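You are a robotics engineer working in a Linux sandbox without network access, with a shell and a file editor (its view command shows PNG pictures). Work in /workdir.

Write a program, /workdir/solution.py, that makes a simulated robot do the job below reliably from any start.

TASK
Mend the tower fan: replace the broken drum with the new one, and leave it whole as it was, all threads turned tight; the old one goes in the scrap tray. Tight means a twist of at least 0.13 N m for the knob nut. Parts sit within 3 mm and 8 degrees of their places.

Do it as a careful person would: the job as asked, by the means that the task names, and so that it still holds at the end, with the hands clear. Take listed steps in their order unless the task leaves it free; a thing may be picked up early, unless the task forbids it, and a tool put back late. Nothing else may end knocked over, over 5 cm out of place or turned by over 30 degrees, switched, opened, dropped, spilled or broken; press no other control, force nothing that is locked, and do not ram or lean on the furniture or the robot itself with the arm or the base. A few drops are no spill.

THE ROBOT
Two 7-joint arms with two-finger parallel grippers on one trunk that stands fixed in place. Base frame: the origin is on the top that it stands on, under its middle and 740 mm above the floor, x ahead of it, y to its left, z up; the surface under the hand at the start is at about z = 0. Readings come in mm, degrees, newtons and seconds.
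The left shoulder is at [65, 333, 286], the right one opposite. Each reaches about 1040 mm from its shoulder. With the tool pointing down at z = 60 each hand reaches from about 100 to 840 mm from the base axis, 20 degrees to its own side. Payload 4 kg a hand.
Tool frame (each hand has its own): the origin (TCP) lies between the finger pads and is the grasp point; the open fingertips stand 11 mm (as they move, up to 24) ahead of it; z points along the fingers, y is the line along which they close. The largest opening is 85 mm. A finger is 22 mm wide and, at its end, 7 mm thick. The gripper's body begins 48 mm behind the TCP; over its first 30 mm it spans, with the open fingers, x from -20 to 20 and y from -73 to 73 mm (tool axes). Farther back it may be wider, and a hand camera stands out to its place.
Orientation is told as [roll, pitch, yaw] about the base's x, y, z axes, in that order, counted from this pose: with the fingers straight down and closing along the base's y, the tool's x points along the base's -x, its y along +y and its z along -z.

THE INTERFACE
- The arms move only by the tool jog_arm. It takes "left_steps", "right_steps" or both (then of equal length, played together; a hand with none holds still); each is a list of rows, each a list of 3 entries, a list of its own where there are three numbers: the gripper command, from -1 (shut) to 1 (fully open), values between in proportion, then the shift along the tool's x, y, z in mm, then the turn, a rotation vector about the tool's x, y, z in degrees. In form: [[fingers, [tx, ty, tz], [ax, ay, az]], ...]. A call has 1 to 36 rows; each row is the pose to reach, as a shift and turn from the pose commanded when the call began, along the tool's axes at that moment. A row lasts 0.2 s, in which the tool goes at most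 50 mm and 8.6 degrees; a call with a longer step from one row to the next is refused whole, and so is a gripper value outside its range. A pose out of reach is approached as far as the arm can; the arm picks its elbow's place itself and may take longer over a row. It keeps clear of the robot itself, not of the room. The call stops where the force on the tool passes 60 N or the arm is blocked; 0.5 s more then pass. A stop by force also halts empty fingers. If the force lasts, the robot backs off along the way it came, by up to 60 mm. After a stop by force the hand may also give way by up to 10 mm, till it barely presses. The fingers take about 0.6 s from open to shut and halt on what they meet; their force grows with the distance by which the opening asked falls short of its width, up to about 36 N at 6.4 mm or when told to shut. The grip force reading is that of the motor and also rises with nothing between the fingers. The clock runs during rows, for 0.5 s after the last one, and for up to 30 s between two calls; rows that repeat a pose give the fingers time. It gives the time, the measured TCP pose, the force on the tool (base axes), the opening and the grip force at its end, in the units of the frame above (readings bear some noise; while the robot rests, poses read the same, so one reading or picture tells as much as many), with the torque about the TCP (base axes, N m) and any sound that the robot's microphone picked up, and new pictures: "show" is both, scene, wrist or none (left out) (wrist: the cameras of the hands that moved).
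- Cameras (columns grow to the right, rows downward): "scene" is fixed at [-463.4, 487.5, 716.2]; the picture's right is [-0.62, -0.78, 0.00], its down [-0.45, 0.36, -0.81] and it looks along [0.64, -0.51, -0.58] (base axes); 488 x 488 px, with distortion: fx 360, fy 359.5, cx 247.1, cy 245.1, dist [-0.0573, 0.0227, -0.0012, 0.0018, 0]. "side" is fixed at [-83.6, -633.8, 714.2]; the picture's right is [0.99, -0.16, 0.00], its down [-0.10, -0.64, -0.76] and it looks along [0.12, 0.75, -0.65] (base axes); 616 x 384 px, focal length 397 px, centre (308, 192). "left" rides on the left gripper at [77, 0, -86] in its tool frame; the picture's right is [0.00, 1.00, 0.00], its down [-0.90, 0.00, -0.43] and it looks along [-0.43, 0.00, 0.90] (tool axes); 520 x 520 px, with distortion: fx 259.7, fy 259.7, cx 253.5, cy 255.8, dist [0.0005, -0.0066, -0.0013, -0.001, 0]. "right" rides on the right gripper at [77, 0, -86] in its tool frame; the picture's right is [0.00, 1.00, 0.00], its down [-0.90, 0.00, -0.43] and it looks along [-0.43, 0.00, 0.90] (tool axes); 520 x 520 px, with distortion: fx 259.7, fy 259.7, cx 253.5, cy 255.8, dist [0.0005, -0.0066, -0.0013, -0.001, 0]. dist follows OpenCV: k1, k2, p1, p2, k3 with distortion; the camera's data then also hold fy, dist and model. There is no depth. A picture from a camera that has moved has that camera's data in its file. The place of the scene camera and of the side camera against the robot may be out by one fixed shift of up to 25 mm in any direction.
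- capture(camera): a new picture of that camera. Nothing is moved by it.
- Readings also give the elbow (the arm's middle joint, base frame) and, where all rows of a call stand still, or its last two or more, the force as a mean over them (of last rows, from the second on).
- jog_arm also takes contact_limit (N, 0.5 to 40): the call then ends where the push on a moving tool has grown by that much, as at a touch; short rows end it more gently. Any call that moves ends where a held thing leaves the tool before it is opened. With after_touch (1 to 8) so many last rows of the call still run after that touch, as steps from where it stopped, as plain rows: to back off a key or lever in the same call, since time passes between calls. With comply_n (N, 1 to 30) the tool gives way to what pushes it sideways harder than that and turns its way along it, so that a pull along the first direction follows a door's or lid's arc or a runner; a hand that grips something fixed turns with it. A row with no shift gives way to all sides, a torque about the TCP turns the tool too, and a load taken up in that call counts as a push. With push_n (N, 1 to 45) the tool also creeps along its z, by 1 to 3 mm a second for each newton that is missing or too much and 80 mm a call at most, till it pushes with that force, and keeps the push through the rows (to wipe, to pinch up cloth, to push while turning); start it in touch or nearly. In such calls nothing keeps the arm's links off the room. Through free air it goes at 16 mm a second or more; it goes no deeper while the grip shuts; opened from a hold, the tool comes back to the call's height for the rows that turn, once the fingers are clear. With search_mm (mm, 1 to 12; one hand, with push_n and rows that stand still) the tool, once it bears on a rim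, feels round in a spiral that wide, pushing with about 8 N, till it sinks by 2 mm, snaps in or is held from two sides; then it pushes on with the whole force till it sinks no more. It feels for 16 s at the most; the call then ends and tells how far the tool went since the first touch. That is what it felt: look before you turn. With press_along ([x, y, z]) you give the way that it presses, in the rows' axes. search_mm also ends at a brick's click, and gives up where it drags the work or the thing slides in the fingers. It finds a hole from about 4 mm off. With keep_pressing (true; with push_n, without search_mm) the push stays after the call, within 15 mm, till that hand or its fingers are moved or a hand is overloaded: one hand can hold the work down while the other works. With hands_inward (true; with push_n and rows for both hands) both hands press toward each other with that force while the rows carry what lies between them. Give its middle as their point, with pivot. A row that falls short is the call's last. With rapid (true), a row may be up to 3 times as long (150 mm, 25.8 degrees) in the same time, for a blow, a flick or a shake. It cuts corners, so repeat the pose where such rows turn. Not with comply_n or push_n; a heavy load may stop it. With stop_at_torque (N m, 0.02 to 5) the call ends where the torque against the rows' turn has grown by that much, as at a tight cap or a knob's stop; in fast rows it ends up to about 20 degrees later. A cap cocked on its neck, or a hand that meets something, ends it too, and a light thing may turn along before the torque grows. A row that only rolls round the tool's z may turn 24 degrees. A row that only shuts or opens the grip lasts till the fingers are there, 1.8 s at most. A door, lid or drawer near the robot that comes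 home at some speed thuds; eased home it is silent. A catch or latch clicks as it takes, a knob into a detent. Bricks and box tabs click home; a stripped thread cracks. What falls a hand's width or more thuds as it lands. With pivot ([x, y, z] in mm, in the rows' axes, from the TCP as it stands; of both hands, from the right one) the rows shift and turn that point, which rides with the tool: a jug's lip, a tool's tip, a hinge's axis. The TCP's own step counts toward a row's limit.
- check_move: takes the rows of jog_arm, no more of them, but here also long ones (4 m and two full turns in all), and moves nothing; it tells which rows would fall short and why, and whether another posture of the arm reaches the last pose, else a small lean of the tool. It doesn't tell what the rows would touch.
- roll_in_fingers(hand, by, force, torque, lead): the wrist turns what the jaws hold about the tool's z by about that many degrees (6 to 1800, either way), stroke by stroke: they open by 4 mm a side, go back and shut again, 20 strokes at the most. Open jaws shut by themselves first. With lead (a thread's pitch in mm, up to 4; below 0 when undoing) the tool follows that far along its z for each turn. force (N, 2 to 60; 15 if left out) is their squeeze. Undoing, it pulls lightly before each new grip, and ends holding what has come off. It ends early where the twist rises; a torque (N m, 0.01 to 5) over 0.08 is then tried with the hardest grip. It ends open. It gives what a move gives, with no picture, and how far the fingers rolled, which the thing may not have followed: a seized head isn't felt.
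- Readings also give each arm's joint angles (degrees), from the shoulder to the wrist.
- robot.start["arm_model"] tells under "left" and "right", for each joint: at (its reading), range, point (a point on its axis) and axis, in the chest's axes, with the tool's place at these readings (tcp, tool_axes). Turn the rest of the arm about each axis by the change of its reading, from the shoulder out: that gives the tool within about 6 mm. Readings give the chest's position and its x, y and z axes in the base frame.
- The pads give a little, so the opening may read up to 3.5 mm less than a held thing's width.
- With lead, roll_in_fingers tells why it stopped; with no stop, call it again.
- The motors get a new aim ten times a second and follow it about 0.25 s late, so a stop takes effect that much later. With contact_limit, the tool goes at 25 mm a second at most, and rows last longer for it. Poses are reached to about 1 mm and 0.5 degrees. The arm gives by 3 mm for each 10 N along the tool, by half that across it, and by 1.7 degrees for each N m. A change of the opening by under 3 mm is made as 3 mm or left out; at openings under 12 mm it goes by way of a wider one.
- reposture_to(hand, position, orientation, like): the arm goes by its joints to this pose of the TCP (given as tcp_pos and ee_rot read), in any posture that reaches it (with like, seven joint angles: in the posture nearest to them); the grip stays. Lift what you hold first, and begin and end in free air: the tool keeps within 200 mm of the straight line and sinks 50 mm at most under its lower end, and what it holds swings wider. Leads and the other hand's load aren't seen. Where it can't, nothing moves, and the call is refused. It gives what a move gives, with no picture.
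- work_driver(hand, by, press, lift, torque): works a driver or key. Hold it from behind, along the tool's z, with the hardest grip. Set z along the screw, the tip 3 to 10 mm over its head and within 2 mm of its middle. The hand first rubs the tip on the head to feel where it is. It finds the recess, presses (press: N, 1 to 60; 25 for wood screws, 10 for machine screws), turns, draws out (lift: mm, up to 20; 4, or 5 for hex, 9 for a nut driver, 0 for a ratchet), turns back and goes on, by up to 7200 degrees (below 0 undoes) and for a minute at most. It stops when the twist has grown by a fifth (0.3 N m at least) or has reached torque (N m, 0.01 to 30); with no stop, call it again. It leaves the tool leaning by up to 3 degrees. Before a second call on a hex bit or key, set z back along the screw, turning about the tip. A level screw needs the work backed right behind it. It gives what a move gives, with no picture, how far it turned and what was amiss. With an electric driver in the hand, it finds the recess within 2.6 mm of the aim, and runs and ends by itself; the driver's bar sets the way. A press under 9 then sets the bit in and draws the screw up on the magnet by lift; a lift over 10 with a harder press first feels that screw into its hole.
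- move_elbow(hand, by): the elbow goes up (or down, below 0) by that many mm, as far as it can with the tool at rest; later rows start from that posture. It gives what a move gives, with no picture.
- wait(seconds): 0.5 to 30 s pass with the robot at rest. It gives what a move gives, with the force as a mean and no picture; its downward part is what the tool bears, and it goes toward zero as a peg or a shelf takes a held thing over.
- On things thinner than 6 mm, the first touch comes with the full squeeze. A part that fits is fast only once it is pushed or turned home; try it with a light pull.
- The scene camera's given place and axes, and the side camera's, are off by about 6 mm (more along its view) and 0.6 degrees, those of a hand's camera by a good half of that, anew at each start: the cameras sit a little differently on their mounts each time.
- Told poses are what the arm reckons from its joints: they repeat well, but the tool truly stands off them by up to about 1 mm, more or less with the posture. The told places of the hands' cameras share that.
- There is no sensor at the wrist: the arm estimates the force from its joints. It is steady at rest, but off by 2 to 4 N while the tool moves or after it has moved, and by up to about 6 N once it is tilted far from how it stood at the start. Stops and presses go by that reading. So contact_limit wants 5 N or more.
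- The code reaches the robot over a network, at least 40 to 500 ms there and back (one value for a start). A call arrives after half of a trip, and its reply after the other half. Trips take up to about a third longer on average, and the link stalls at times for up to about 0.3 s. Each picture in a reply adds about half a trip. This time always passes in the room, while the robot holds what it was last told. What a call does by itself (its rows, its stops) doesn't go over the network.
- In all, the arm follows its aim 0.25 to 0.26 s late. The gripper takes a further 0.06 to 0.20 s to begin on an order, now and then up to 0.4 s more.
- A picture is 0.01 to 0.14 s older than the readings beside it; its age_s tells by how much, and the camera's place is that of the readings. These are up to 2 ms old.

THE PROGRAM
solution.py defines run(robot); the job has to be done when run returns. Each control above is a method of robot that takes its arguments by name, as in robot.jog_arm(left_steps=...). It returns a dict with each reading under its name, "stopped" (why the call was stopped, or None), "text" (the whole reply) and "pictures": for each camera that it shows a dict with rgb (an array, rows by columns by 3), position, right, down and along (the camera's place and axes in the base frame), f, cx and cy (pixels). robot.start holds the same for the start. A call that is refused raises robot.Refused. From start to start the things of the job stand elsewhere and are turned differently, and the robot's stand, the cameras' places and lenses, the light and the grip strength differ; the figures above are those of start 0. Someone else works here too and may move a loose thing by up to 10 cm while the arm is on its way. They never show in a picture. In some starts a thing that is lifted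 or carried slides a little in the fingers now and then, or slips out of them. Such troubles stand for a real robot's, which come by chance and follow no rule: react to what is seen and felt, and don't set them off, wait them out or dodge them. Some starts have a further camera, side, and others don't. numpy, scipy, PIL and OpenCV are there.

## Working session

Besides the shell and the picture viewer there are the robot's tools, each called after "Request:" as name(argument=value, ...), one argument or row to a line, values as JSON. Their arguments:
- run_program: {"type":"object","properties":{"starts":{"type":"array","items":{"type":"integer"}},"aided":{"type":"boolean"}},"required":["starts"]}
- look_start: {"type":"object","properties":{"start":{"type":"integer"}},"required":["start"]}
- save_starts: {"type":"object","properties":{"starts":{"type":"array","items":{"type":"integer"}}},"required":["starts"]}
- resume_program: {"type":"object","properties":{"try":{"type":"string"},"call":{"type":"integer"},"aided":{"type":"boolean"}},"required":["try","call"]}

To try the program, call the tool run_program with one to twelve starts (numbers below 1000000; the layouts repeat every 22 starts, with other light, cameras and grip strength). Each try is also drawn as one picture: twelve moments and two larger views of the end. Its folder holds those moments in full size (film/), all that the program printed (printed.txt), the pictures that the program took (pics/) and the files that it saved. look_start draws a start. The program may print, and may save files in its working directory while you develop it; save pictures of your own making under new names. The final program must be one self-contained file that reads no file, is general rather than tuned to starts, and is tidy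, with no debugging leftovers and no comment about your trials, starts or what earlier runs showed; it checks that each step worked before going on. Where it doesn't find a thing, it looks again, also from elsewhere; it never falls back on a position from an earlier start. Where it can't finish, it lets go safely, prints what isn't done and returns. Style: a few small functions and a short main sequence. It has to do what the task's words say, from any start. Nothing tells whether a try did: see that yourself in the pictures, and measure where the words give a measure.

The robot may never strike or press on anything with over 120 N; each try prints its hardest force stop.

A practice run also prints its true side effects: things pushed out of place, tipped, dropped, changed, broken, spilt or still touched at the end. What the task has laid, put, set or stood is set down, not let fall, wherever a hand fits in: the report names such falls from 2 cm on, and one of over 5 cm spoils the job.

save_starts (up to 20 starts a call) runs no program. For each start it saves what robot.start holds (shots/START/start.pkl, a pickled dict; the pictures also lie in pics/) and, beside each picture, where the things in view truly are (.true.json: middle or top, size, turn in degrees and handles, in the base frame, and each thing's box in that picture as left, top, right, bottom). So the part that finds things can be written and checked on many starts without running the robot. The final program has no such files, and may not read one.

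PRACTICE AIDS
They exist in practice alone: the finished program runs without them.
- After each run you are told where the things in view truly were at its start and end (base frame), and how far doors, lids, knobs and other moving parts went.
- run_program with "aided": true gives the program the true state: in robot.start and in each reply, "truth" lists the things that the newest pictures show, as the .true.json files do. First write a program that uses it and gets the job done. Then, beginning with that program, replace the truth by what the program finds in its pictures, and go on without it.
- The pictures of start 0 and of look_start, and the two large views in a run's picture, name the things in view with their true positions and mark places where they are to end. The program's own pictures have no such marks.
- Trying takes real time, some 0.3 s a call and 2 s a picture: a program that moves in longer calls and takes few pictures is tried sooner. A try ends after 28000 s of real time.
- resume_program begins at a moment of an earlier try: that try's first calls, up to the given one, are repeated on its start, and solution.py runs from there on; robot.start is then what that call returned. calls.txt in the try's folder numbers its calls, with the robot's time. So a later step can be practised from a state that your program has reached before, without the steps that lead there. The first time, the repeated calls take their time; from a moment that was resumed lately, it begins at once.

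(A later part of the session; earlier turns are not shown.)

```bash
cd /workdir; cat dev/src/b_move.py
```

```text
# ---------------------------------------------------------------- the bench

def disc(cells):
    return cv2.getStructuringElement(cv2.MORPH_ELLIPSE, (cells, cells))


def depth_in(mask):
    """How far each 10 mm cell lies inside the mask (below 0: outside)."""
    inner, outer = (cv2.distanceTransform(np.uint8(m), cv2.DIST_L2, 5) for m in (mask, ~mask))
    return 10 * np.clip(inner - outer, -100, 100)


class Bench:
    """What the pictures have shown of the bench top and of the room, in 10 mm cells."""

    def __init__(self, indoors):
        line = np.arange(-1200, 1201, 10)
        self.cells = np.stack(np.meshgrid(line, line, [0]), -1)[:, :, 0]
        self.bare = np.zeros(self.cells.shape[:2], bool)
        self.indoors = np.zeros_like(self.bare)
        self.indoors[self.index(np.array(indoors))] = True

    def index(self, points):
        cell = np.clip(np.round(points[..., :2] / 10).astype(int) + 120, 0, 240)
        return cell[..., 1], cell[..., 0]

    def add(self, view, exact):
        """Note the green in a view. Only a hand's camera is exact enough to call a cell bare."""
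        green = np.uint8(view.shows("green", view.project(self.cells)) > 0.8)
        _, patches, stats, _ = cv2.connectedComponentsWithStats(cv2.morphologyEx(green, cv2.MORPH_OPEN, disc(3)))
        green = (patches > 0) & (stats[patches, cv2.CC_STAT_AREA] > 150)
        self.bare |= green & exact
        self.indoors |= cv2.erode(np.uint8(green), disc(3 if exact else 7)) > 0
        hull = cv2.convexHull(cv2.findNonZero(np.uint8(self.indoors)))
        self.room = depth_in(cv2.fillConvexPoly(np.zeros(green.shape, np.uint8), hull, 1) > 0)

    def open_ground(self, posts):
        """Distance from what is neither bare bench nor one of the known posts."""
        unknown = np.uint8(~self.bare)
        for x, y, radius, _ in posts:
            cv2.circle(unknown, (round(x / 10) + 120, round(y / 10) + 120), round(radius / 10) + 2, 0, -1)
        return depth_in(cv2.morphologyEx(unknown, cv2.MORPH_OPEN, disc(7)) == 0)


# ---------------------------------------------------------------- the arms

class Arm:
    """One arm with its gripper and camera."""

    def __init__(self, robot, name):
        self.robot, self.name = robot, name
        base = robot.start["arm_model"][name]["point"][0]
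        self.shoulder = np.add(robot.start["chest position"], (base[0], base[1], 0))
        self.mount = None               # correction of the camera's told place
        self.opening = 85               # what the fingers are told
        self.held = self.in_hand = None
        self.bias = 0                   # by how much the held part looks higher than it is
        self.dead_ends = []             # poses that it failed to get to
        self.read(robot.start)
        self.aim = self.pose            # the pose last commanded, from which rows count

    def read(self, reply):
        def own(key):
            return np.array(reply[f"{self.name}_{key}"])

        turn = Rotation.from_euler("xyz", own("ee_rot"), degrees=True).as_rotvec(degrees=True)
        self.pose = nudge(np.r_[own("tcp_pos"), turn]) @ tool((0, 0, 0), 180)
        self.elbow, self.joints, self.width = own("elbow"), own("joint angles"), own("width")
        self.force, self.torque = own("force"), own("wrist_torque")
        return reply["stopped"]

    def rows(self, poses):
        steps = inv(self.aim) @ poses
        turns = Rotation.from_matrix(steps[:, :3, :3]).as_rotvec(degrees=True)
        for before, turn in zip(turns, turns[1:]):
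            if norm(turn - before) > 180:
                turn *= 1 - 360 / norm(turn)
        return [self.row(step[:3, 3], turn) for step, turn in zip(steps, turns)]

    def row(self, shift=(0, 0, 0), turn=(0, 0, 0)):
        return [self.opening / 42.5 - 1, [float(v) for v in shift], [float(v) for v in turn]]

    def jog(self, rows, **options):
        """Run the rows; gives why they were stopped, if they were."""
        stopped = self.read(self.robot.jog_arm(**{f"{self.name}_steps": rows}, show="none", **options))
        self.aim = self.aim @ nudge(np.r_[rows[-1][1], rows[-1][2]])
        _, shift, turn = self.rows(self.pose[None])[0]
        if stopped or "push_n" in options:
            self.aim = self.pose @ frame((0, 0, 0 if stopped else GIVE * options["push_n"]))
        else:       # a small miss is the servos' play, a large one an error of the reckoning
            self.aim = self.aim @ nudge(np.r_[shift, turn] * np.clip(max(norm(shift) / 2.5, norm(turn) / 1.5), 0.25, 1))
        if self.held and self.width < 2 * self.held.radius - 8:
            part, self.held = self.held, None
            part.pose, part.lost = self.pose @ self.in_hand, True
            raise Trouble(f"the {part.name} has slipped out of the fingers")
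        return stopped

    def reaches(self, poses):
        reply = self.robot.check_move(**{f"{self.name}_steps": self.rows(poses)})
        return "fall short" not in reply["text"]

    def line(self, target, stride=30, **options):
        """Go straight to the target."""
        _, shift, turn = self.rows(target[None])[0]
        count = int(max(norm(shift) / stride, norm(turn) / 8)) + 1
        shares = np.linspace(0, 1, min(count, 36) + 1)[1:, None]
        return self.jog([self.row(*both) for both in zip(shares * shift, shares * turn)], **options)

    def settle(self, target, within=0.5):
        """Go to a target close by, and take out what the servos leave."""
        for _ in range(3):
            self.line(target)
            if norm(self.pose[:3, 3] - target[:3, 3]) < within:
                break

    def grip(self, opening):
        self.opening = min(opening, 85)
        return self.jog([self.row()])

    def roll(self, angle, stride=13, **options):
        """Turn the upright tool counterclockwise, seen from above."""
        shares = np.linspace(0, 1, int(abs(angle) / stride) + 2)[1:]
        return self.jog([self.row(turn=(0, 0, -angle * share)) for share in shares], **options)

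    def height_over(self, place):
        """How high the held part is over a place."""
        return (self.pose @ self.in_hand)[2, 3] - place[2, 3]

    def raise_elbow(self):
        self.read(self.robot.move_elbow(hand=self.name, by=250))
        self.aim = self.pose

    def polar(self, poses):
        """Azimuth and distance from the shoulder, height, heading against the azimuth, pitch."""
        out = poses[..., :2, 3] - self.shoulder[:2]
        heading = wrap(bearing(poses[..., :3, 1]) + 90 - bearing(out))
        pitch = np.degrees(np.arctan2(poses[..., 2, 0], -poses[..., 2, 2]))
        return np.stack([bearing(out), norm(out, axis=-1), poses[..., 2, 3], heading, pitch], -1)

    def effort(self, poses):
        """A small cost for the way to each pose, and a large one close to a dead end."""
        cost = abs(self.polar(poses) - self.polar(self.pose)) @ (1 / 100, 1 / 500, 0, 1 / 300, 0)
        for pose in self.dead_ends:
            cost += 20 * shortfall(norm((poses - pose)[..., :3, :] * (100, 100, 100, 1), axis=(-2, -1)), 120)
        return cost

    def from_polar(self, values):
        azimuth, distance, z, heading, pitch = np.moveaxis(values, -1, 0)
        a = np.radians(azimuth)
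        pos = np.stack([self.shoulder[0] + distance * np.cos(a), self.shoulder[1] + distance * np.sin(a), z], -1)
        return tool(pos, azimuth + heading, pitch)

    def posture(self, poses):
        """With the elbow up: its place, the upper arm's lean, and the play left in the joints."""
        wrist = poses[..., :3, 3] - WRIST * poses[..., :3, 2]
        span = wrist - self.shoulder
        reach, level = norm(span, axis=-1), norm(span[..., :2], axis=-1)
        spread = (UPPER_ARM ** 2 + reach ** 2 - FOREARM ** 2) / (2 * UPPER_ARM * reach)
        lean = np.arctan2(level, span[..., 2]) - np.arccos(np.clip(spread, -1, 1))
        upper = np.stack([span[..., 0] / level * np.sin(lean), span[..., 1] / level * np.sin(lean), np.cos(lean)], -1)
        elbow = self.shoulder + UPPER_ARM * upper
        forearm = ((wrist - elbow)[..., None, :] @ poses[..., :3, :3])[..., 0, :] / FOREARM
        bend = np.degrees(np.arccos(np.clip(forearm[..., 2], -1, 1)))
        inward = bearing(span) * -np.sign(self.shoulder[1])
        twist = wrap(bearing(poses[..., :2, 3] - self.shoulder[:2]) - bearing(span))
        play = [60 - abs(twist), (reach - 252) / 2, (726 - reach) / 2, 113 - bend, bend - 15, 168 - abs(bearing(forearm)), 115 - inward]
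        return elbow, np.degrees(lean), np.min(play, 0)

    def spheres(self, poses, opening, elbow):
        """Centres and radii of spheres that cover the arm and what it holds."""
        finger = (opening / 2 + 4, 8, 13), (opening / 2 + 6, -14, 15), (opening / 4 + 32, -42, 22), (54, -80, 20)
        hand = [(0, side * y, z, r) for y, z, r in finger for side in (-1, 1)]
        hand += [(84, 0, -95, 23), (-45, 0, -98, 27), (58, 25, -158, 22), (58, -25, -158, 22)]
        if self.held:
            radius, height = self.held.radius, self.held.height
            levels = np.linspace(0.7 * radius, height, 1 + int(height / 40))
            hand += [(*(self.in_hand @ (0, 0, z, 1))[:3], radius) for z in levels]
        hand = np.array(hand + [(0, 0, z, 44) for z in (-105, -155, -205, -255)] + [(0, 0, -WRIST, 55)])
        centres = carried(poses, hand[:, :3])
        wrist, elbow = centres[..., -1:, :], elbow[..., None, :]
        shares = np.array([[0.25], [0.5], [0.75]])
        links = [wrist + shares * (elbow - wrist), elbow, elbow + shares[:2] * (self.shoulder - elbow)]
        return np.concatenate([centres] + links, -2), np.r_[hand[:, 3], 48, 48, 48, 60, 50, 50]


def shortfall(value, margin):
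    return np.clip(1 - value / margin, 0, 3) ** 2


def barrier(value, margin):
    """A cost that grows as the value falls under the margin, and blocks once it is below 0."""
    return 4 * shortfall(value, margin) + (value < 0) * (BLOCKED - value)


def gaps(centres, radii, others, other_radii):
    """The least gap between each set of spheres and the other spheres."""
    squares = (centres ** 2).sum(-1)[..., None] + (others ** 2).sum(-1) - 2 * centres @ others.T
    return ((np.sqrt(abs(squares)) - other_radii).min(-1) - radii).min(-1)


class Room:
    """Both arms, what stands round them, and the moves that keep clear of it."""

    def __init__(self, robot, things):
        self.robot, self.things = robot, things
        self.arms = [Arm(robot, "left"), Arm(robot, "right")]
        self.chance = np.random.default_rng(0)
        pictures = robot.start["pictures"]
        self.cameras = list(pictures)
        known = [p["position"] for p in pictures.values()] + [arm.shoulder for arm in self.arms]
        self.bench = Bench(known + [arm.pose[:3, 3] for arm in self.arms])
        self.first_views = [self.note(name, picture) for name, picture in pictures.items()]

    def note(self, camera, picture):
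        mounts = {arm.name: arm.mount for arm in self.arms}
        view = View(picture, mounts.get(camera))
        self.bench.add(view, camera in mounts)
        return view

    def look(self, camera):
        return self.note(camera, self.robot.capture(camera=camera)["pictures"][camera])

    def other(self, arm):
        return self.arms[arm is self.arms[0]]

    def posts(self, skip=()):
        """Upright cylinders (x, y, radius, top) round the robot's stand and the things."""
        posts = [(0, 0, 52, 45), (42, 0, 36, 105), (-15, 0, 36, 105), (-78, 0, 38, 115)]
        posts += [(*arm.shoulder[:2], 48, 300) for arm in self.arms]
        for thing in self.things:
            if not thing.lost and thing not in skip:
                points = carried(thing.pose, thing.points)
                middle = points[:, :2].mean(0)
                posts.append((*middle, norm(points[:, :2] - middle, axis=1).max(), points[:, 2].max()))
                if thing.name == "fan":
                    posts.append((*middle, 5, ROD_TOP))
        return np.array(posts)

    def room_to_spare(self, arm, centres, radii, skip, other_stays):
        """The least gap from each set of spheres to the posts and to the robot itself."""
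        posts, other = self.posts(skip), self.other(arm)
        beside = np.hypot(centres[..., :1] - posts[:, 0], centres[..., 1:2] - posts[:, 1]) - posts[:, 2]
        above = centres[..., 2:] - posts[:, 3]
        to_post = np.hypot(np.maximum(beside, 0), np.maximum(above, 0)) + np.minimum(np.maximum(beside, above), 0)
        body = [(20 - h / 4, 0, h, 26) for h in range(120, 900, 40)] + [(*a.shoulder, 60) for a in self.arms]
        body = np.array(body + [(*other.shoulder[:2], h, 50) for h in (350, 410)])
        gap = np.minimum((to_post.min(-1) - radii).min(-1), gaps(centres, radii, body[:, :3], body[:, 3]))
        if other_stays:
            return np.minimum(gap, gaps(centres, radii, *other.spheres(other.pose, other.width, other.elbow)) - 10)
        over_shoulder = other.shoulder + np.outer((180, 260, 340), (0, 0, 1))
        return np.minimum(gap, np.maximum(gaps(centres, radii, over_shoulder, 75), 8))

    def cost(self, arm, poses, opening, skip=(), en_route=False):
        """How tight and awkward each tool pose is; en route, the other arm stays as it stands."""
        elbow, lean, play = arm.posture(poses)
        centres, radii = arm.spheres(poses, opening, elbow)
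        z, cells = centres[..., 2], self.bench.index(centres)
        floor = (z - radii)[..., 4:12].min(-1) + 15
        if en_route:
            lowest = carried(poses @ arm.in_hand, arm.held.points[::4])[..., 2] if arm.held else z[..., :2] - 16
            floor = np.minimum(floor, lowest.min(-1) - 12)
        gap = np.minimum(floor, self.room_to_spare(arm, centres, radii, [*skip, arm.held], en_route))

        ground = self.bench.open_ground(self.posts())[cells]
        sheer = np.maximum(ground, z - 275) - radii
        sloped = np.maximum(sheer, (z - 70 + 1.7 * ground) / 2 - radii)
        wall = (self.bench.room[cells] - radii)[..., :-3]
        aloft = (poses[..., 2, 3] / 450) ** 2 + shortfall(ground[..., :2].min(-1), 60) / 4 if arm.held else 0
        return (barrier(gap - 3, 35) + barrier(play, 10) + shortfall(lean, 12) + 4 * shortfall(wall.min(-1), 30)
                + shortfall(sheer.min(-1), 45) + 3 * shortfall(sloped.min(-1), 30) + aloft)

    def route(self, arm, target):
        """Poses, one a row, along the best of many paths by way of two points."""
        start, end = arm.polar(arm.pose), arm.polar(target)
        rolled = arm.joints[6] * (-1 if arm.name == "left" else 1)
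        start[3] = rolled + wrap(start[3] - rolled)

        def trace(vias, count):
            corners = np.concatenate([0 * vias[:, :1] + start, vias, 0 * vias[:, :1] + end], 1)
            shares = np.linspace(0, 1, count, endpoint=False)[:, None]
            values = corners[:, :3, None] + shares * np.diff(corners, axis=1)[:, :, None]
            values = np.concatenate([values.reshape(len(vias), -1, 5), corners[:, 3:]], 1)
            poses = arm.from_polar(values)
            shift = norm(np.diff(poses[..., :3, 3], axis=1), axis=-1)
            turn = np.hypot(np.diff(values[..., 0] + values[..., 3]), np.diff(values[..., 4]))
            return values, np.maximum(shift / 36, turn / 7.5)

        shares = np.sort(self.chance.uniform(-0.3, 1.3, (120, 2, 5)).clip(0, 1), 1)
        shares[0] = [[1 / 3], [2 / 3]]
        vias = start + shares * (end - start)
        vias[30:, :, 1:3] += self.chance.uniform((-40, 0), (120, 220), (90, 1, 2))
        for spread in np.linspace(2, 0, 10):
            values, rows = trace(vias, 9)
            costs = self.cost(arm, arm.from_polar(values), max(arm.width, arm.opening), en_route=True)
            best = vias[((2 * (costs[:, 1:] + costs[:, :-1]) + 1) * rows).sum(1).argmin()]
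            steps = self.chance.normal(0, (10, 35, 45, 25, 8), (40, 2, 5)) * (self.chance.random((40, 2, 5)) < 0.4)
            vias = np.array([best, *(best + spread * steps)])
        (values,), (rows,) = trace(vias[:1], 30)
        done = np.r_[0, np.cumsum(rows)]
        stops = np.linspace(0, done[-1], int(done[-1]) + 2)[1:]
        return arm.from_polar(np.stack([np.interp(stops, done, column) for column in values.T], 1))

    def follow(self, arm, poses, then):
        """Go along the poses, leg by leg; False if they, or the poses in then, can't be reached."""
        costs = self.cost(arm, np.array([arm.pose, *poses]), max(arm.width, arm.opening), en_route=True)
        if costs.max() >= max(BLOCKED, costs[0] + 5):
            return False
        legs = np.array_split(poses, (len(poses) + 21) // 22)
        for leg in legs:
            if not arm.reaches(np.array([*leg[::-3][::-1], *(then if leg is legs[-1] else ())])):
                return False
            stopped = arm.jog(arm.rows(leg))
            if stopped or norm(arm.pose[:3, 3] - leg[-1, :3, 3]) > 15:
                arm.dead_ends += [poses[-1], *then]
                raise Trouble(f"the {arm.name} hand was held up: {stopped}")
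        return True

    def travel(self, arm, target, then=()):
        """Go to the target through free air, if the poses in then can be reached from it."""
        for attempt in range(4):
            if self.follow(arm, self.route(arm, target), then):
                break
            if attempt == 1:
                arm.raise_elbow()
        else:
            arm.dead_ends += [target, *then]
            raise Trouble(f"the {arm.name} hand finds no way")
        elbow, lean, _ = arm.posture(arm.pose)
        if norm(elbow - arm.elbow) > 70 and lean * np.sign(arm.joints[1]) > 6:
            arm.raise_elbow()

    def go(self, arm, target, then=()):
        """Travel, after the other arm has made way."""
        other, start, end = self.other(arm), arm.polar(arm.pose), arm.polar(target)
        poses = np.array([*arm.from_polar(np.linspace(start, end, 6)), *then])
        centres, radii = arm.spheres(poses, 85, arm.posture(poses)[0])
        if gaps(centres, radii, *other.spheres(other.pose, other.width, other.elbow)).min() < 50:
            self.stand_by(other, [(swept, radii) for swept in centres])
        self.travel(arm, target, then)

    def stand_by(self, arm, sweep=()):
        """Take the arm to the nearest easy pose up in the air, away from the other's sweep."""
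        choices = np.stack(np.meshgrid(np.arange(-130, 131, 10), (380, 450, 540), (320, 390),
                                       (-135, -90, 0, 90, 135), 0), -1).reshape(-1, 5)
        poses = arm.from_polar(choices)
        ways = arm.from_polar(np.linspace(arm.polar(arm.pose), choices, 6)[1:])
        costs = self.cost(arm, ways, arm.width, en_route=True)
        cost = np.where(costs[-1] < BLOCKED, costs[-1], np.inf) + costs.max(0) / 8 + 1.5 * arm.effort(poses)
        if sweep:
            own = arm.spheres(poses, arm.width, arm.posture(poses)[0])
            spare = np.array([gaps(*own, *spheres) for spheres in sweep])
            cost += 12 * shortfall(spare.min(0), 130) + barrier(spare[5:].min(0) - 20, 30)
        if norm(poses[cost.argmin(), :3, 3] - arm.pose[:3, 3]) > 10:
            self.travel(arm, poses[cost.argmin()])

    def free_roll(self, arm, skip):
        """How far the upright tool can roll where it stands: clockwise (below 0), counterclockwise."""
        turns = np.outer((-1, 1), np.arange(0, 331, 5))
        costs = self.cost(arm, arm.pose @ frame(yaw=-turns), 85, skip, en_route=True)
        return turns[:, 1] * np.cumprod(costs[:, 1:] < costs[:, :1] + 4, 1).sum(1)

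    def get_ready(self, arm):
        """Bring the elbow up without taking the shoulder over to its other side."""
        if norm(arm.posture(arm.pose)[0] - arm.elbow) > 50:
            now = arm.polar(arm.pose)
            poses = arm.from_polar(now + np.arange(-150, 151, 10)[:, None] * (0, 1, 0, 0, 0))
            sided = shortfall(arm.posture(poses)[1] * np.sign(arm.joints[1]), 9)
            wall = shortfall(self.bench.room[self.bench.index(poses[:, :3, 3])] - 80, 40) * (np.arange(31) > 15)
            arm.line(poses[(sided + 3 * wall + apart(poses, arm.pose) / 1000).argmin()])
            arm.raise_elbow()
```

```bash
cd /workdir; cat dev/src/c_job.py
```

```text
# ---------------------------------------------------------------- the job

HEADINGS = np.arange(0, 360, 10)
BACK = frame((0, 0, -HOVER))


class Job:
    def __init__(self, robot):
        self.fan = Thing("fan", "white", [(2, 0), (8, 6), (8, 16), (6, 20), (2, 22)], box=(40, 40))
        self.tray = Thing("scrap tray", "red", [(9, 25), (8, 28)], box=(66, 51))
        self.old = Thing("broken drum", "brown", [(20.8, 0), (20.8, 90)], bore=3.4, seat=31, grip=85)
        self.new = Thing("new drum", "blue", [(20.8, 0), (20.8, 90)], bore=3.4, seat=31, grip=85)
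        self.sleeve = Thing("sleeve", "white", [(29, 0), (29, 106)], bore=25, seat=22, grip=98)
        self.plate = Thing("top plate", "teal", [(24.8, 0), (28.9, 4), (28.9, 12), (27, 14)],
                           bore=3.4, seat=124, grip=25)
        self.knob = Thing("knob nut", "dark", [(15.6, 0), (15.6, 15.5), (14.2, 17)], seat=KNOB_SEAT, grip=27.5)
        self.stack = [self.old, self.sleeve, self.plate, self.knob]     # what is on the fan, from below
        self.room = Room(robot, [self.tray, self.new, self.fan, *self.stack])
        self.undone = 0         # by how much the knob nut is turned back from tight
        self.worker = None      # the arm that works at the fan
        self.stroke = None      # the headings between which it can roll there
        self.station = None     # where the fan stood when those two were chosen

    # ---- finding things

    def place_stack(self):
        """Note where the parts on the fan are."""
        self.knob.seat = KNOB_SEAT + np.clip(self.undone, 0, THREAD) / 360
        for part in [] if self.fan.lost else self.stack:
            part.pose, part.lost = self.fan.pose @ frame((0, 0, part.seat)), False

    def likeness(self, thing, view, poses, play=0.25):
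        """How much the view looks as if the thing stood at each pose; the fan counts with its top."""
        tops = [part for part in self.stack if part.seat > 100 and thing is self.fan]
        scores = [view.match(p, poses @ frame((0, 0, p.seat)), play) for p in tops]
        return np.mean(scores + [view.match(thing, poses, play)], 0)

    def scan(self, thing, view, near, reach):
        poses = frame(lattice(near, reach, 6))
        best = poses[self.likeness(thing, view, poses).argmax()]
        if not thing.round:
            poses = frame(lattice(best[:3, 3], 15, 5)[:, None], np.arange(0, 180, 5)).reshape(-1, 4, 4)
            best = poses[self.likeness(thing, view, poses, 0.1).argmax()]
        return best

    def sight(self, thing, view, near=None):
        """Seek a thing in a view, where it was and then round about; note its pose if it is there."""
        near = thing.pose[:3, 3] if near is None else near
        for start in [None] if thing.lost else [thing.pose, None]:
            start = self.scan(thing, view, near * (1, 1, 0), 140) if start is None else start
            pose, share = view.locate(thing, start, (8, 8, 0), 0 if thing.round else 6)
            if share > 0.42 and share * self.likeness(thing, view, pose[None])[0] > 0.25:
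                break
        else:
            return False
        if thing.pose is not None:
            period = 1 if thing.round else 90 if thing is self.fan else 180
            pose = pose @ frame(yaw=period * round(bearing((inv(pose) @ thing.pose)[:3, 0]) / period))
        thing.pose, thing.lost = pose, False
        self.place_stack()
        return True

    def expect(self, thing, view, within=15):
        """See that a thing is still where it was; a part on the fan, by way of the fan."""
        thing = self.fan if thing in self.stack else thing
        before = thing.pose
        thing.lost = not self.sight(thing, view)
        turn = 0 if thing.round else bearing((inv(before) @ thing.pose)[:3, 0])
        if thing.lost or apart(before, thing.pose) > within or abs(turn) > 25:
            raise Trouble(f"the {thing.name} isn't where it was")

    def look_over(self, point):
        """Take a picture of a point from high up, with the hand that does it best."""
        poses = np.concatenate([tool(point, HEADINGS, pitch) @ frame((x, 0, -back))
                                for pitch, x, back in ((0, 0, 320), (0, 90, 320), (0, -90, 320), (25, -60, 350))])
        arms = self.room.arms
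        costs = np.array([self.room.cost(arm, poses, arm.width) + arm.effort(poses) + 5 * bool(arm.held) for arm in arms])
        which, best = np.unravel_index(costs.argmin(), costs.shape)
        if costs.min() < BLOCKED:
            self.room.go(arms[which], poses[best])
        return self.room.look(arms[which].name)

    def fell_on_fan(self, part):
        """Whether a part that was lost over the fan sits on it again."""
        view = self.look_over(self.fan.pose[:3, 3])
        self.expect(self.fan, view)
        seat = self.fan.pose @ frame((0, 0, part.seat))
        pose, share = view.locate(part, seat, (2, 2, 2))
        if share > 0.35 and norm(pose[:3, 3] - seat[:3, 3]) < 8:
            self.stack.append(part)
            self.place_stack()
        return part in self.stack

    def find(self, thing, views):
        """Search the bench for a thing: likely places first, then those not yet looked at."""
        if thing.seat and thing.pose is not None and apart(thing.pose, self.fan.pose) < 30 and self.fell_on_fan(thing):
            return
        room, places = self.room, frame(lattice((100, 0, 0), 760, 12))
        posts = room.posts()[:6]
        free = (norm(places[:, None, :2, 3] - posts[:, :2], axis=2) - posts[:, 2]).min(1) > thing.radius / 2
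        places = places[free & (room.bench.room[room.bench.index(places[:, :3, 3])] > 30)]
        likely = np.max([self.likeness(thing, view, places) for view in views], 0)
        far = apart(places, frame((200, 0, 0))) / 3000 if thing.pose is None else apart(places, thing.pose) / 500
        unseen = np.ones(len(places))
        for _ in range(8):
            guess = places[(np.maximum(likely, 0.3) / (1 + 3 * far) * unseen).argmax()]
            view = self.look_over(guess[:3, 3])
            if self.sight(thing, view, guess[:3, 3]):
                return
            unseen = np.minimum(unseen, apart(places, guess) / 250)
            likely = np.maximum(likely, self.likeness(thing, view, places))
        raise Trouble(f"the {thing.name} is not to be found")

    # ---- choosing hands, grasps and places

    def lift(self, part, place):
        """How far a part has to go straight up from a place to be clear."""
        return ROD_TOP + 20 - part.seat if self.host(place) is self.fan else 50

    def host(self, place):
        """The fan or the tray, if the place is on or in it."""
        for thing, reach in ((self.fan, (10, 10)), (self.tray, (66, 51))):
            if (abs((inv(thing.pose) @ place)[..., :2, 3]) < reach).all():
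                return thing
        return None

    def site_cost(self, arm, part, places, grasps):
        """The cost of taking or leaving a part at each place with each grasp."""
        host, at = self.host(places), places[:, None] @ grasps
        skip = [part, host] + (self.stack if host is self.fan else [])
        stages = np.stack([at, at @ BACK, raised(at, self.lift(part, places))])
        return self.room.cost(arm, stages, min(2 * part.radius + 24, 85), skip).max(0)

    def on_fan(self, part):
        return (self.fan.pose @ frame((0, 0, part.seat)))[None], np.zeros(1)

    def in_tray(self, part):
        points = np.array([(x, y, 4) for x in (-24, 0, 24) for y in (-12, 0, 12)])
        return self.tray.pose @ frame(points), norm(points[:, :2], axis=1) / 25

    def on_bench(self, part):
        """Bare spots, with a cost for being far from the fan or in the way of other things."""
        bench, points = self.room.bench, lattice((100, 0, 0), 760, 25)
        posts = self.room.posts([part])
        space = (norm(points[:, None, :2] - posts[:, :2], axis=2) - posts[:, 2]).min(1)
        space = np.minimum(space, depth_in(bench.bare)[bench.index(points)]) - part.radius
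        points, space = points[space > 15], space[space > 15]
        cost = norm(points - self.fan.pose[:3, 3], axis=1) / 300 + 3 * shortfall(space, 45)
        if part.tall:
            for thing in (self.fan, self.tray, self.new):
                if thing is not part:
                    cost += 12 * shortfall(apart(frame(points), thing.pose), 170)
        best = np.argsort(cost)[:150]
        if not len(best):
            raise Trouble(f"there is no room for the {part.name}")
        return frame(points[best]), cost[best]

    def ways(self, part, at_fan):
        """The hands and grasps that come into question, with a cost for the slant."""
        for arm in [self.worker] if at_fan else self.room.arms:
            for pitch in (0,) if at_fan else (0, 25, 45, -25) if part.tall else (0, 12, -12, 25, -25):
                height = part.grip + abs(pitch) / (-15 if part.tall else 25)
                yield arm, tool((0, 0, height), HEADINGS, pitch), abs(pitch) / (25 if part.tall else 8)

    def plan(self, part, goal):
        """The cost, hand and grasp of the best way to bring the part to the goal in one go."""
        places, extra = goal(part)
        to_fan, options = goal == self.on_fan, []
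        for arm, grasps, slant in self.ways(part, to_fan or part in self.stack):
            take = self.site_cost(arm, part, part.pose[None], grasps)[0] + arm.effort(part.pose @ grasps)
            if take.min() < BLOCKED:
                keyed = to_fan and part in (self.sleeve, self.plate)
                leave = self.site_cost(arm, part, places, grasps if keyed else grasps[::3]) + extra[:, None]
                total = take + slant + (leave[0] if keyed else leave.min())
                options.append((total.min(), arm, grasps[total.argmin()]))
        return min(options, key=lambda option: option[0], default=(np.inf, None, None))

    def relay(self, part, goal):
        """Spots on the bench from which some hand can bring the part on to the goal."""
        places, extra = goal(part)
        spots, cost = self.on_bench(part)
        last = [((self.site_cost(arm, part, places, grasps) + extra[:, None]).min() + slant, arm, grasps)
                for arm, grasps, slant in self.ways(part, goal == self.on_fan)]
        leave, arm, grasps = min(last, key=lambda option: option[0])
        cost = cost + leave + self.site_cost(arm, part, spots, grasps[::3]).min(1)
        return lambda _: (spots, cost)

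    def choose_worker(self):
        """Choose the arm that stands best at the fan, and the longest stroke that it has there."""
        options, headings = [], np.arange(-155, 156, 5)
        for arm in self.room.arms:
            azimuth = bearing(self.fan.pose[:3, 3] - arm.shoulder)
            points = self.fan.pose[:3, 3] + np.outer((165, 175, 118, 270), (0, 0, 1))
            costs = self.room.cost(arm, tool(points[:, None], azimuth + headings), 56, [self.fan, *self.stack])
            sweep = costs[:2].max(0)
            options += [(sweep[a:b + 1].max() + costs[:, a:b + 1].max(0).min() + 200 / (b - a), arm, azimuth + headings[[a, b]])
                        for a in range(len(headings)) for b in range(a + 12, len(headings), 6)]
        cost, self.worker, self.stroke = min(options, key=lambda option: option[0])
        if cost >= BLOCKED:
            raise Trouble("no hand can work at the fan")
        self.station = self.fan.pose

    def calibrate(self):
        """Find where the worker's camera truly sits, by rolling it round over the fan."""
        arm, views = self.worker, []
        azimuth = bearing(self.fan.pose[:3, 3] - arm.shoulder)
        for heading, z in ((145, 280), (50, 220), (-50, 280), (-145, 220)):
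            headings, heights = np.meshgrid(np.arange(-155, 156, 10), np.arange(205, 300, 15))
            poses = tool(self.fan.pose[:3, 3] + heights[..., None] * (0, 0, 1), azimuth + headings)
            cost = self.room.cost(arm, poses, arm.width) + abs(headings - heading) / 30 + abs(heights - z) / 100
            self.room.go(arm, poses.reshape(-1, 4, 4)[cost.argmin()])
            views.append(self.room.look(arm.name))
            self.expect(self.fan, views[-1])
        things = [self.fan] + [part for part in self.stack[-2:] if part is not self.sleeve][:1]
        slack = (4, 4, 4, 0.4, 0.4, 0.4), (8, 8, 0, 0, 0, 6), (8, 8, 0, 0, 0, 0)
        arm.mount, poses, _ = fit(views, things, [t.pose for t in things], slack[:len(things) + 1])
        self.fan.pose = poses[0]
        self.place_stack()

    # ---- taking and leaving

    def approach(self, arm, part, grasp):
        """Bring the open fingers round the part, looking at it on the way."""
        arm.opening = min(2 * part.radius + 24, 85)
        target = part.pose @ grasp
        self.room.go(arm, target @ BACK, [target])
        self.expect(part, self.room.look(arm.name))
        target[:3, 3] = (part.pose @ grasp)[:3, 3]
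        arm.line(target @ frame((0, 0, -45)))
        if arm.line(target @ frame((0, 0, -4)), 5, contact_limit=8):
            arm.line(target @ BACK)
            arm.dead_ends.append(target)
            raise Trouble(f"the fingers meet something at the {part.name}")
        arm.settle(target, 0.7)
        pose, share = self.room.look(arm.name).locate(part, part.pose, (3, 3, 0))
        if share < 0.15 or apart(pose, part.pose) > 6:
            arm.line(target @ BACK)
            raise Trouble(f"the {part.name} isn't between the fingers")

    def close_on(self, arm, part):
        arm.grip(0)
        if abs(arm.width + 1 - 2 * part.radius) > 4:
            self.let_go(arm, part)
            raise Trouble(f"the fingers missed the {part.name}")

    def let_go(self, arm, part):
        arm.held = None
        arm.grip(2 * part.radius + 24)
        arm.line(arm.pose @ BACK)

    def hold(self, arm, part):
        """Note the gripped part as held, and see how it sits between the fingers."""
        pose, share = self.room.look(arm.name).locate(part, part.pose, (3, 3, 4 * part.tall))
        pose = pose if share > 0.25 else part.pose
        arm.bias = pose[2, 3] - part.pose[2, 3]
        arm.held, arm.in_hand = part, inv(arm.pose) @ raised(pose, -arm.bias)
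        if part in self.stack:
            self.stack.remove(part)

    def watch_slide(self, arm):
        """See how far the held part has slid down between the fingers; gives the view."""
        view = self.room.look(arm.name)
        pose, share = view.locate(arm.held, raised(arm.pose @ arm.in_hand, arm.bias), (0, 0, 5))
        if share > 0.25:
            arm.in_hand = inv(arm.pose) @ raised(pose, -arm.bias)
        return view

    def hold_over(self, arm, goal):
        """Carry the held part to just over the best place of the goal; gives that place."""
        part = arm.held
        places, extra = goal(part)
        keyed = goal == self.on_fan and part in (self.sleeve, self.plate)
        turns = frame(yaw=np.zeros(1) if keyed else HEADINGS)
        grasps = turns @ inv(arm.in_hand)
        cost = self.site_cost(arm, part, places, grasps) + extra[:, None] + arm.effort(places[:, None] @ grasps)
        i, j = np.unravel_index(cost.argmin(), cost.shape)
        if cost.min() >= BLOCKED:
            raise Trouble(f"the hand can't set the {part.name} down there")
        target, host = places[i] @ grasps[j], self.host(places[i])
        self.room.go(arm, raised(target, self.lift(part, places[i])), [target])
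        view = self.watch_slide(arm)
        if host:
            self.expect(host, view)
            places, _ = goal(part)
        return places[i] @ turns[j]

    def lower(self, arm, place):
        """Lower the held part until it bears on something; gives its height over the place."""
        arm.line(raised(arm.pose, -6 - arm.height_over(place)), 5, contact_limit=7)
        if abs(arm.height_over(place)) > HOME:
            self.watch_slide(arm)
        return arm.height_over(place)

    def set_down(self, arm, place):
        """Lower the held part until it stands."""
        target = place @ inv(arm.in_hand)
        arm.line(raised(target, 35))
        if self.lower(arm, place) > 3 and self.lower(arm, place) > 6:
            arm.line(raised(target, 60))
            self.room.bench.bare[self.room.bench.index(lattice(place[:3, 3], 60, 5))] = False
            raise Trouble(f"something is under the {arm.held.name}")

    def find_key(self, arm, place):
        """Turn the sleeve under a light push, a little one way and then all round the other, till it drops."""
        skip = [self.fan, *self.stack]
        arm.roll(min(self.room.free_roll(arm, skip)[1], 12), 2, push_n=6, stop_at_torque=0.25)
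        for _ in range(14):
            if arm.height_over(place) < HOME:
                break
            ahead, behind = self.room.free_roll(arm, skip)
            if ahead > -10:
                self.regrip(self.sleeve, behind)
            else:
                arm.roll(max(ahead, -50), 2, push_n=6, stop_at_torque=0.25)

    def regrip(self, part, turn):
        """Open the worker's fingers, roll them by the turn and grip the part on the fan again."""
        arm = self.worker
        held, arm.held = arm.held, None
        target = frame((*self.fan.pose[:2, 3], (arm.pose if held else part.pose @ frame((0, 0, part.grip)))[2, 3]))
        arm.line(raised(arm.pose, 1))
        arm.grip(2 * part.radius + 14)
        arm.roll(turn)
        target[:3, :3] = tool((0, 0, 0), bearing(arm.pose[:3, 1]) + 90)[:3, :3]
        arm.settle(target, 1.2)
        self.close_on(arm, part)
        arm.held = held

    def fit_on(self, arm, place):
        """Lower the held part over the rod on to its seat; the knob, on to the start of its thread."""
        part, target = arm.held, place @ inv(arm.in_hand)
        tip = ROD_TOP - part.seat
        arm.line(raised(target, tip + 6))
        arm.settle(raised(target, tip + 2.5))
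        height = self.lower(arm, place)
        for _ in range(3):
            if height < HOME:
                break
            if part is self.sleeve and height < 8:
                self.find_key(arm, place)
            else:
                arm.jog([arm.row()] * 2, push_n=8, search_mm=3)
            height = self.lower(arm, place)
        if not -4 < height < HOME:
            arm.line(raised(arm.pose, tip + 20 - height), 15)
            raise Trouble(f"the {part.name} doesn't go home")

    def leave(self, arm, goal):
        """Bring the held part to the goal and see that it is there."""
        part = arm.held
        place = self.hold_over(arm, goal)
        if goal == self.on_fan:
            self.fit_on(arm, place)
            self.stack.append(part)
        else:
            self.set_down(arm, place)
        part.pose, arm.held = place, None
        if part is not self.knob or goal != self.on_fan:
            self.let_go(arm, part)
            self.expect(part, self.room.look(arm.name))

    def bring(self, part, goal):
        """Bring a part to the goal, by way of a spot on the bench where one grasp can't do it."""
        for _ in range(3):
            cost, arm, grasp = self.plan(part, goal)
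            stage = goal
            if cost > 6 and goal != self.on_bench:
                stop = self.relay(part, goal)
                first = self.plan(part, stop)
                if first[0] + 2 < cost:
                    (cost, arm, grasp), stage = first, stop
            if cost >= BLOCKED:
                break
            self.approach(arm, part, grasp)
            self.close_on(arm, part)
            self.hold(arm, part)
            arm.line(raised(arm.pose, self.lift(part, part.pose)), 15)
            self.leave(arm, stage)
            if stage == goal:
                return
        raise Trouble(f"no hand can bring the {part.name} to its place")

    # ---- the knob nut

    def heading(self):
        """The worker's heading, counted as its stroke is."""
        return self.stroke.mean() + wrap(bearing(self.worker.pose[:3, 1]) + 90 - self.stroke.mean())

    def take_knob(self, heading):
        grasp = tool((0, 0, self.knob.grip), heading - bearing(self.knob.pose[:3, 0]))
        self.approach(self.worker, self.knob, grasp)
        self.close_on(self.worker, self.knob)

    def turn_knob(self, angle, stride=13, push=9, **options):
        """Turn the gripped knob, pressing on it so that the fan stays put."""
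        before = self.heading()
        stopped = self.worker.roll(angle, stride, push_n=push, **options)
        self.undone += self.heading() - before
        self.place_stack()
        return stopped

    def comes_off(self):
        """Lift the gripped knob a little; if the fan comes along, let it down again."""
        arm = self.worker
        self.hold(arm, self.knob)
        arm.line(raised(arm.pose, 8), 4)
        below = raised(arm.pose @ arm.in_hand, self.plate.seat - self.knob.seat - 4)
        plate, share = self.watch_slide(arm).locate(self.plate, below, (0, 0, 5))
        if share < 0.25 or plate[2, 3] < self.plate.seat + 4.5:
            self.undone = THREAD
            return True
        arm.line(raised(arm.pose, -8), 4)
        arm.held = None
        self.stack.append(self.knob)
        return False

    def unscrew(self):
        """Undo the knob nut and lay it aside."""
        if self.knob not in self.stack:
            return self.bring(self.knob, self.on_bench)
        arm, (low, high) = self.worker, self.stroke
        self.take_knob(low)
        arm.jog([arm.row()] * 3, push_n=14)
        while self.undone < 2 * THREAD:
            self.turn_knob(high - low, push=14 if self.undone < 90 else 9)
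            if self.undone > THREAD + 200 and self.comes_off():
                arm.line(raised(arm.pose, 18), 10)
                return self.leave(arm, self.on_bench)
            self.regrip(self.knob, low - self.heading())
        raise Trouble("the knob nut doesn't come off")

    def holds(self):
        """Whether the gripped knob stands up to a firm twist."""
        twists = []
        for _ in range(4):
            self.turn_knob(-4, push=14)
            twists.append(self.worker.torque[2])
        return np.mean(twists) > 0.28

    def screw_on(self):
        """Set the knob nut on its thread and run it down until it is tight."""
        arm, (low, high) = self.worker, self.stroke
        if self.knob in self.stack:
            self.take_knob(high)
        else:
            self.bring(self.knob, self.on_fan)
        while self.undone > -THREAD / 2:
            if not low + 30 < self.heading() < high + 10:
                self.regrip(self.knob, high - self.heading())
            span, stride = (300, 13) if self.undone > 600 else (200, 6)
            stopped = self.turn_knob(-min(self.heading() - low, span), stride, stop_at_torque=0.3)
            if stopped and self.heading() > low + 10 and self.holds():
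                self.let_go(arm, self.knob)
                if self.undone < 540:
                    return self.expect(self.fan, self.room.look(arm.name), 50)
                self.unscrew()
                break
        raise Trouble("the knob nut doesn't tighten")

    # ---- the steps as a whole

    def scrap(self):
        """See that the broken drum is in the tray, and bring it there if it isn't."""
        if self.old not in self.stack:
            view = self.look_over(self.old.pose[:3, 3])
            self.expect(self.old, view)
            if self.host(self.old.pose) is self.tray:
                return self.expect(self.tray, view)
        self.bring(self.old, self.in_tray)

    def take_stock(self, views=None):
        """Find what is lost, set down what is held, and get a hand ready for the fan."""
        room = self.room
        for thing in room.things:
            if thing.lost and thing not in self.stack:
                views = views or [room.look(name) for name in room.cameras]
                self.find(thing, views)
        for arm in room.arms:
            if arm.held:
                self.leave(arm, self.on_bench)
        if self.station is None or apart(self.station, self.fan.pose) > 15:
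            self.choose_worker()
        if self.worker.mount is None:
            self.calibrate()

    def begin(self):
        for arm in self.room.arms:
            self.room.get_ready(arm)
        self.take_stock(self.room.first_views)

    def back_off(self):
        """Open fingers that carry nothing, and raise hands that are low."""
        for arm in self.room.arms:
            if not arm.held and not arm.opening:
                arm.grip(arm.width + 24)
            if arm.pose[2, 3] < 195:
                arm.line(raised(arm.pose, min(200 - arm.pose[2, 3], 100)), 20)

    def persist(self, step, *arguments):
        """Do a step; after trouble, put things straight and do it again."""
        for attempt in range(ATTEMPTS):
            try:
                if attempt:
                    self.back_off()
                    self.take_stock()
                return step(*arguments)
            except (Trouble, self.room.robot.Refused) as trouble:
                print("Trouble:", trouble)
        raise Trouble("it keeps going wrong")

    def withdraw(self):
        """Leave both hands empty and clear of the work."""
        self.back_off()
        for arm in self.room.arms:
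            if arm.held:
                self.lower(arm, frame())
                self.let_go(arm, arm.held)
            if arm.pose[2, 3] < 300:
                self.room.stand_by(arm)


def run(robot):
    job = Job(robot)
    steps = [("find the fan, the new drum and the tray", job.begin),
             ("take off the knob nut", job.unscrew),
             ("take off the top plate", job.bring, job.plate, job.on_bench),
             ("take off the sleeve", job.bring, job.sleeve, job.on_bench),
             ("scrap the broken drum", job.bring, job.old, job.in_tray),
             ("put on the new drum", job.bring, job.new, job.on_fan),
             ("put back the sleeve", job.bring, job.sleeve, job.on_fan),
             ("put back the top plate", job.bring, job.plate, job.on_fan),
             ("screw the knob nut tight", job.screw_on),
             ("check the scrap tray", job.scrap)]
    try:
        while steps:
            job.persist(*steps[0][1:])
            steps.pop(0)
    except Trouble:
        print("Not done:", ", ".join(step[0] for step in steps))
    try:
        job.withdraw()
    except (Trouble, robot.Refused) as trouble:
        print("The hands may not be clear:", trouble)
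```

```bash
cd /workdir; ls -la /tmp/move.txt; ps aux | grep -v grep | grep -E "fake|fk" | head; nproc; ls -lt fake | head -20; cat dev/events.py; wc -l dev/fake.py
```

```text
-rw-r--r-- 1 agent agent 0 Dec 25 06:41 /tmp/move.txt
2
total 96
drwxr-xr-x 2 agent agent 4096 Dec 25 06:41 23
drwxr-xr-x 2 agent agent 4096 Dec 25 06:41 22
drwxr-xr-x 2 agent agent 4096 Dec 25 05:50 17
drwxr-xr-x 2 agent agent 4096 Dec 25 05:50 0
drwxr-xr-x 2 agent agent 4096 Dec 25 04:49 21
drwxr-xr-x 2 agent agent 4096 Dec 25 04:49 11
drwxr-xr-x 2 agent agent 4096 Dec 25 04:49 6
drwxr-xr-x 2 agent agent 4096 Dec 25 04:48 3
drwxr-xr-x 2 agent agent 4096 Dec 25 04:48 1
drwxr-xr-x 2 agent agent 4096 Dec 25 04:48 7
drwxr-xr-x 2 agent agent 4096 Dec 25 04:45 20
drwxr-xr-x 2 agent agent 4096 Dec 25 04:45 19
drwxr-xr-x 2 agent agent 4096 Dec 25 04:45 18
drwxr-xr-x 2 agent agent 4096 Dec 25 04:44 16
drwxr-xr-x 2 agent agent 4096 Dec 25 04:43 15
drwxr-xr-x 2 agent agent 4096 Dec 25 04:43 14
drwxr-xr-x 2 agent agent 4096 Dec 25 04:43 12
drwxr-xr-x 2 agent agent 4096 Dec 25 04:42 10
drwxr-xr-x 2 agent agent 4096 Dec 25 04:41 9
# disturbances for the fake world; each generator gives callbacks e(f,k) -> True when done
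import numpy as np
def _spot(f,p,rng):
    j=f.j; inv=np.linalg.inv
    for _ in range(300):
        a=rng.uniform(0,6.28); d=np.r_[np.cos(a),np.sin(a),0]*rng.uniform(40,100); q=p.pose[:2,3]+d[:2]
        posts=j.room.posts([p]+(f.stack if p is j.fan else []))
        if (np.hypot(*(posts[:,:2]-q).T)-posts[:,2]).min()<p.radius+8: continue
        if any((abs((inv(P)@np.r_[q,0,1])[:2])<sz[:2]/2+p.radius+8).all() for P,sz in f.boxes): continue
        import cv2
        if cv2.pointPolygonTest(cv2.boxPoints(f.rect),tuple(map(float,q)),True)<p.radius+20: continue
        return d
    return np.zeros(3)
def move(s):
    rng=np.random.default_rng(s); name=['fan','new','sleeve','plate','knob'][(s//22+s)%5]
    def e(f,k):
        p=getattr(f.j,name); a=f.arms['left' if 'left_steps' in k else 'right']
        if 'contact_limit' in k and not a.got and p not in f.stack and np.hypot(*(a.pose[:2,3]-p.pose[:2,3]))<45:
            d=_spot(f,p,rng); f.move_thing(p,d); print('MOVED',name,p.pose[:2,3].round()); return True
    return [e]
def turned(s):
    rng=np.random.default_rng(s)
    def e(f,k):
        p=f.j.sleeve
        if f.j.new in f.stack and p not in f.stack:
            y=rng.uniform(-180,180); f.move_thing(p,np.zeros(3),y); print('TURNED',round(y)); return True
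    return [e]
142 dev/fake.py
```

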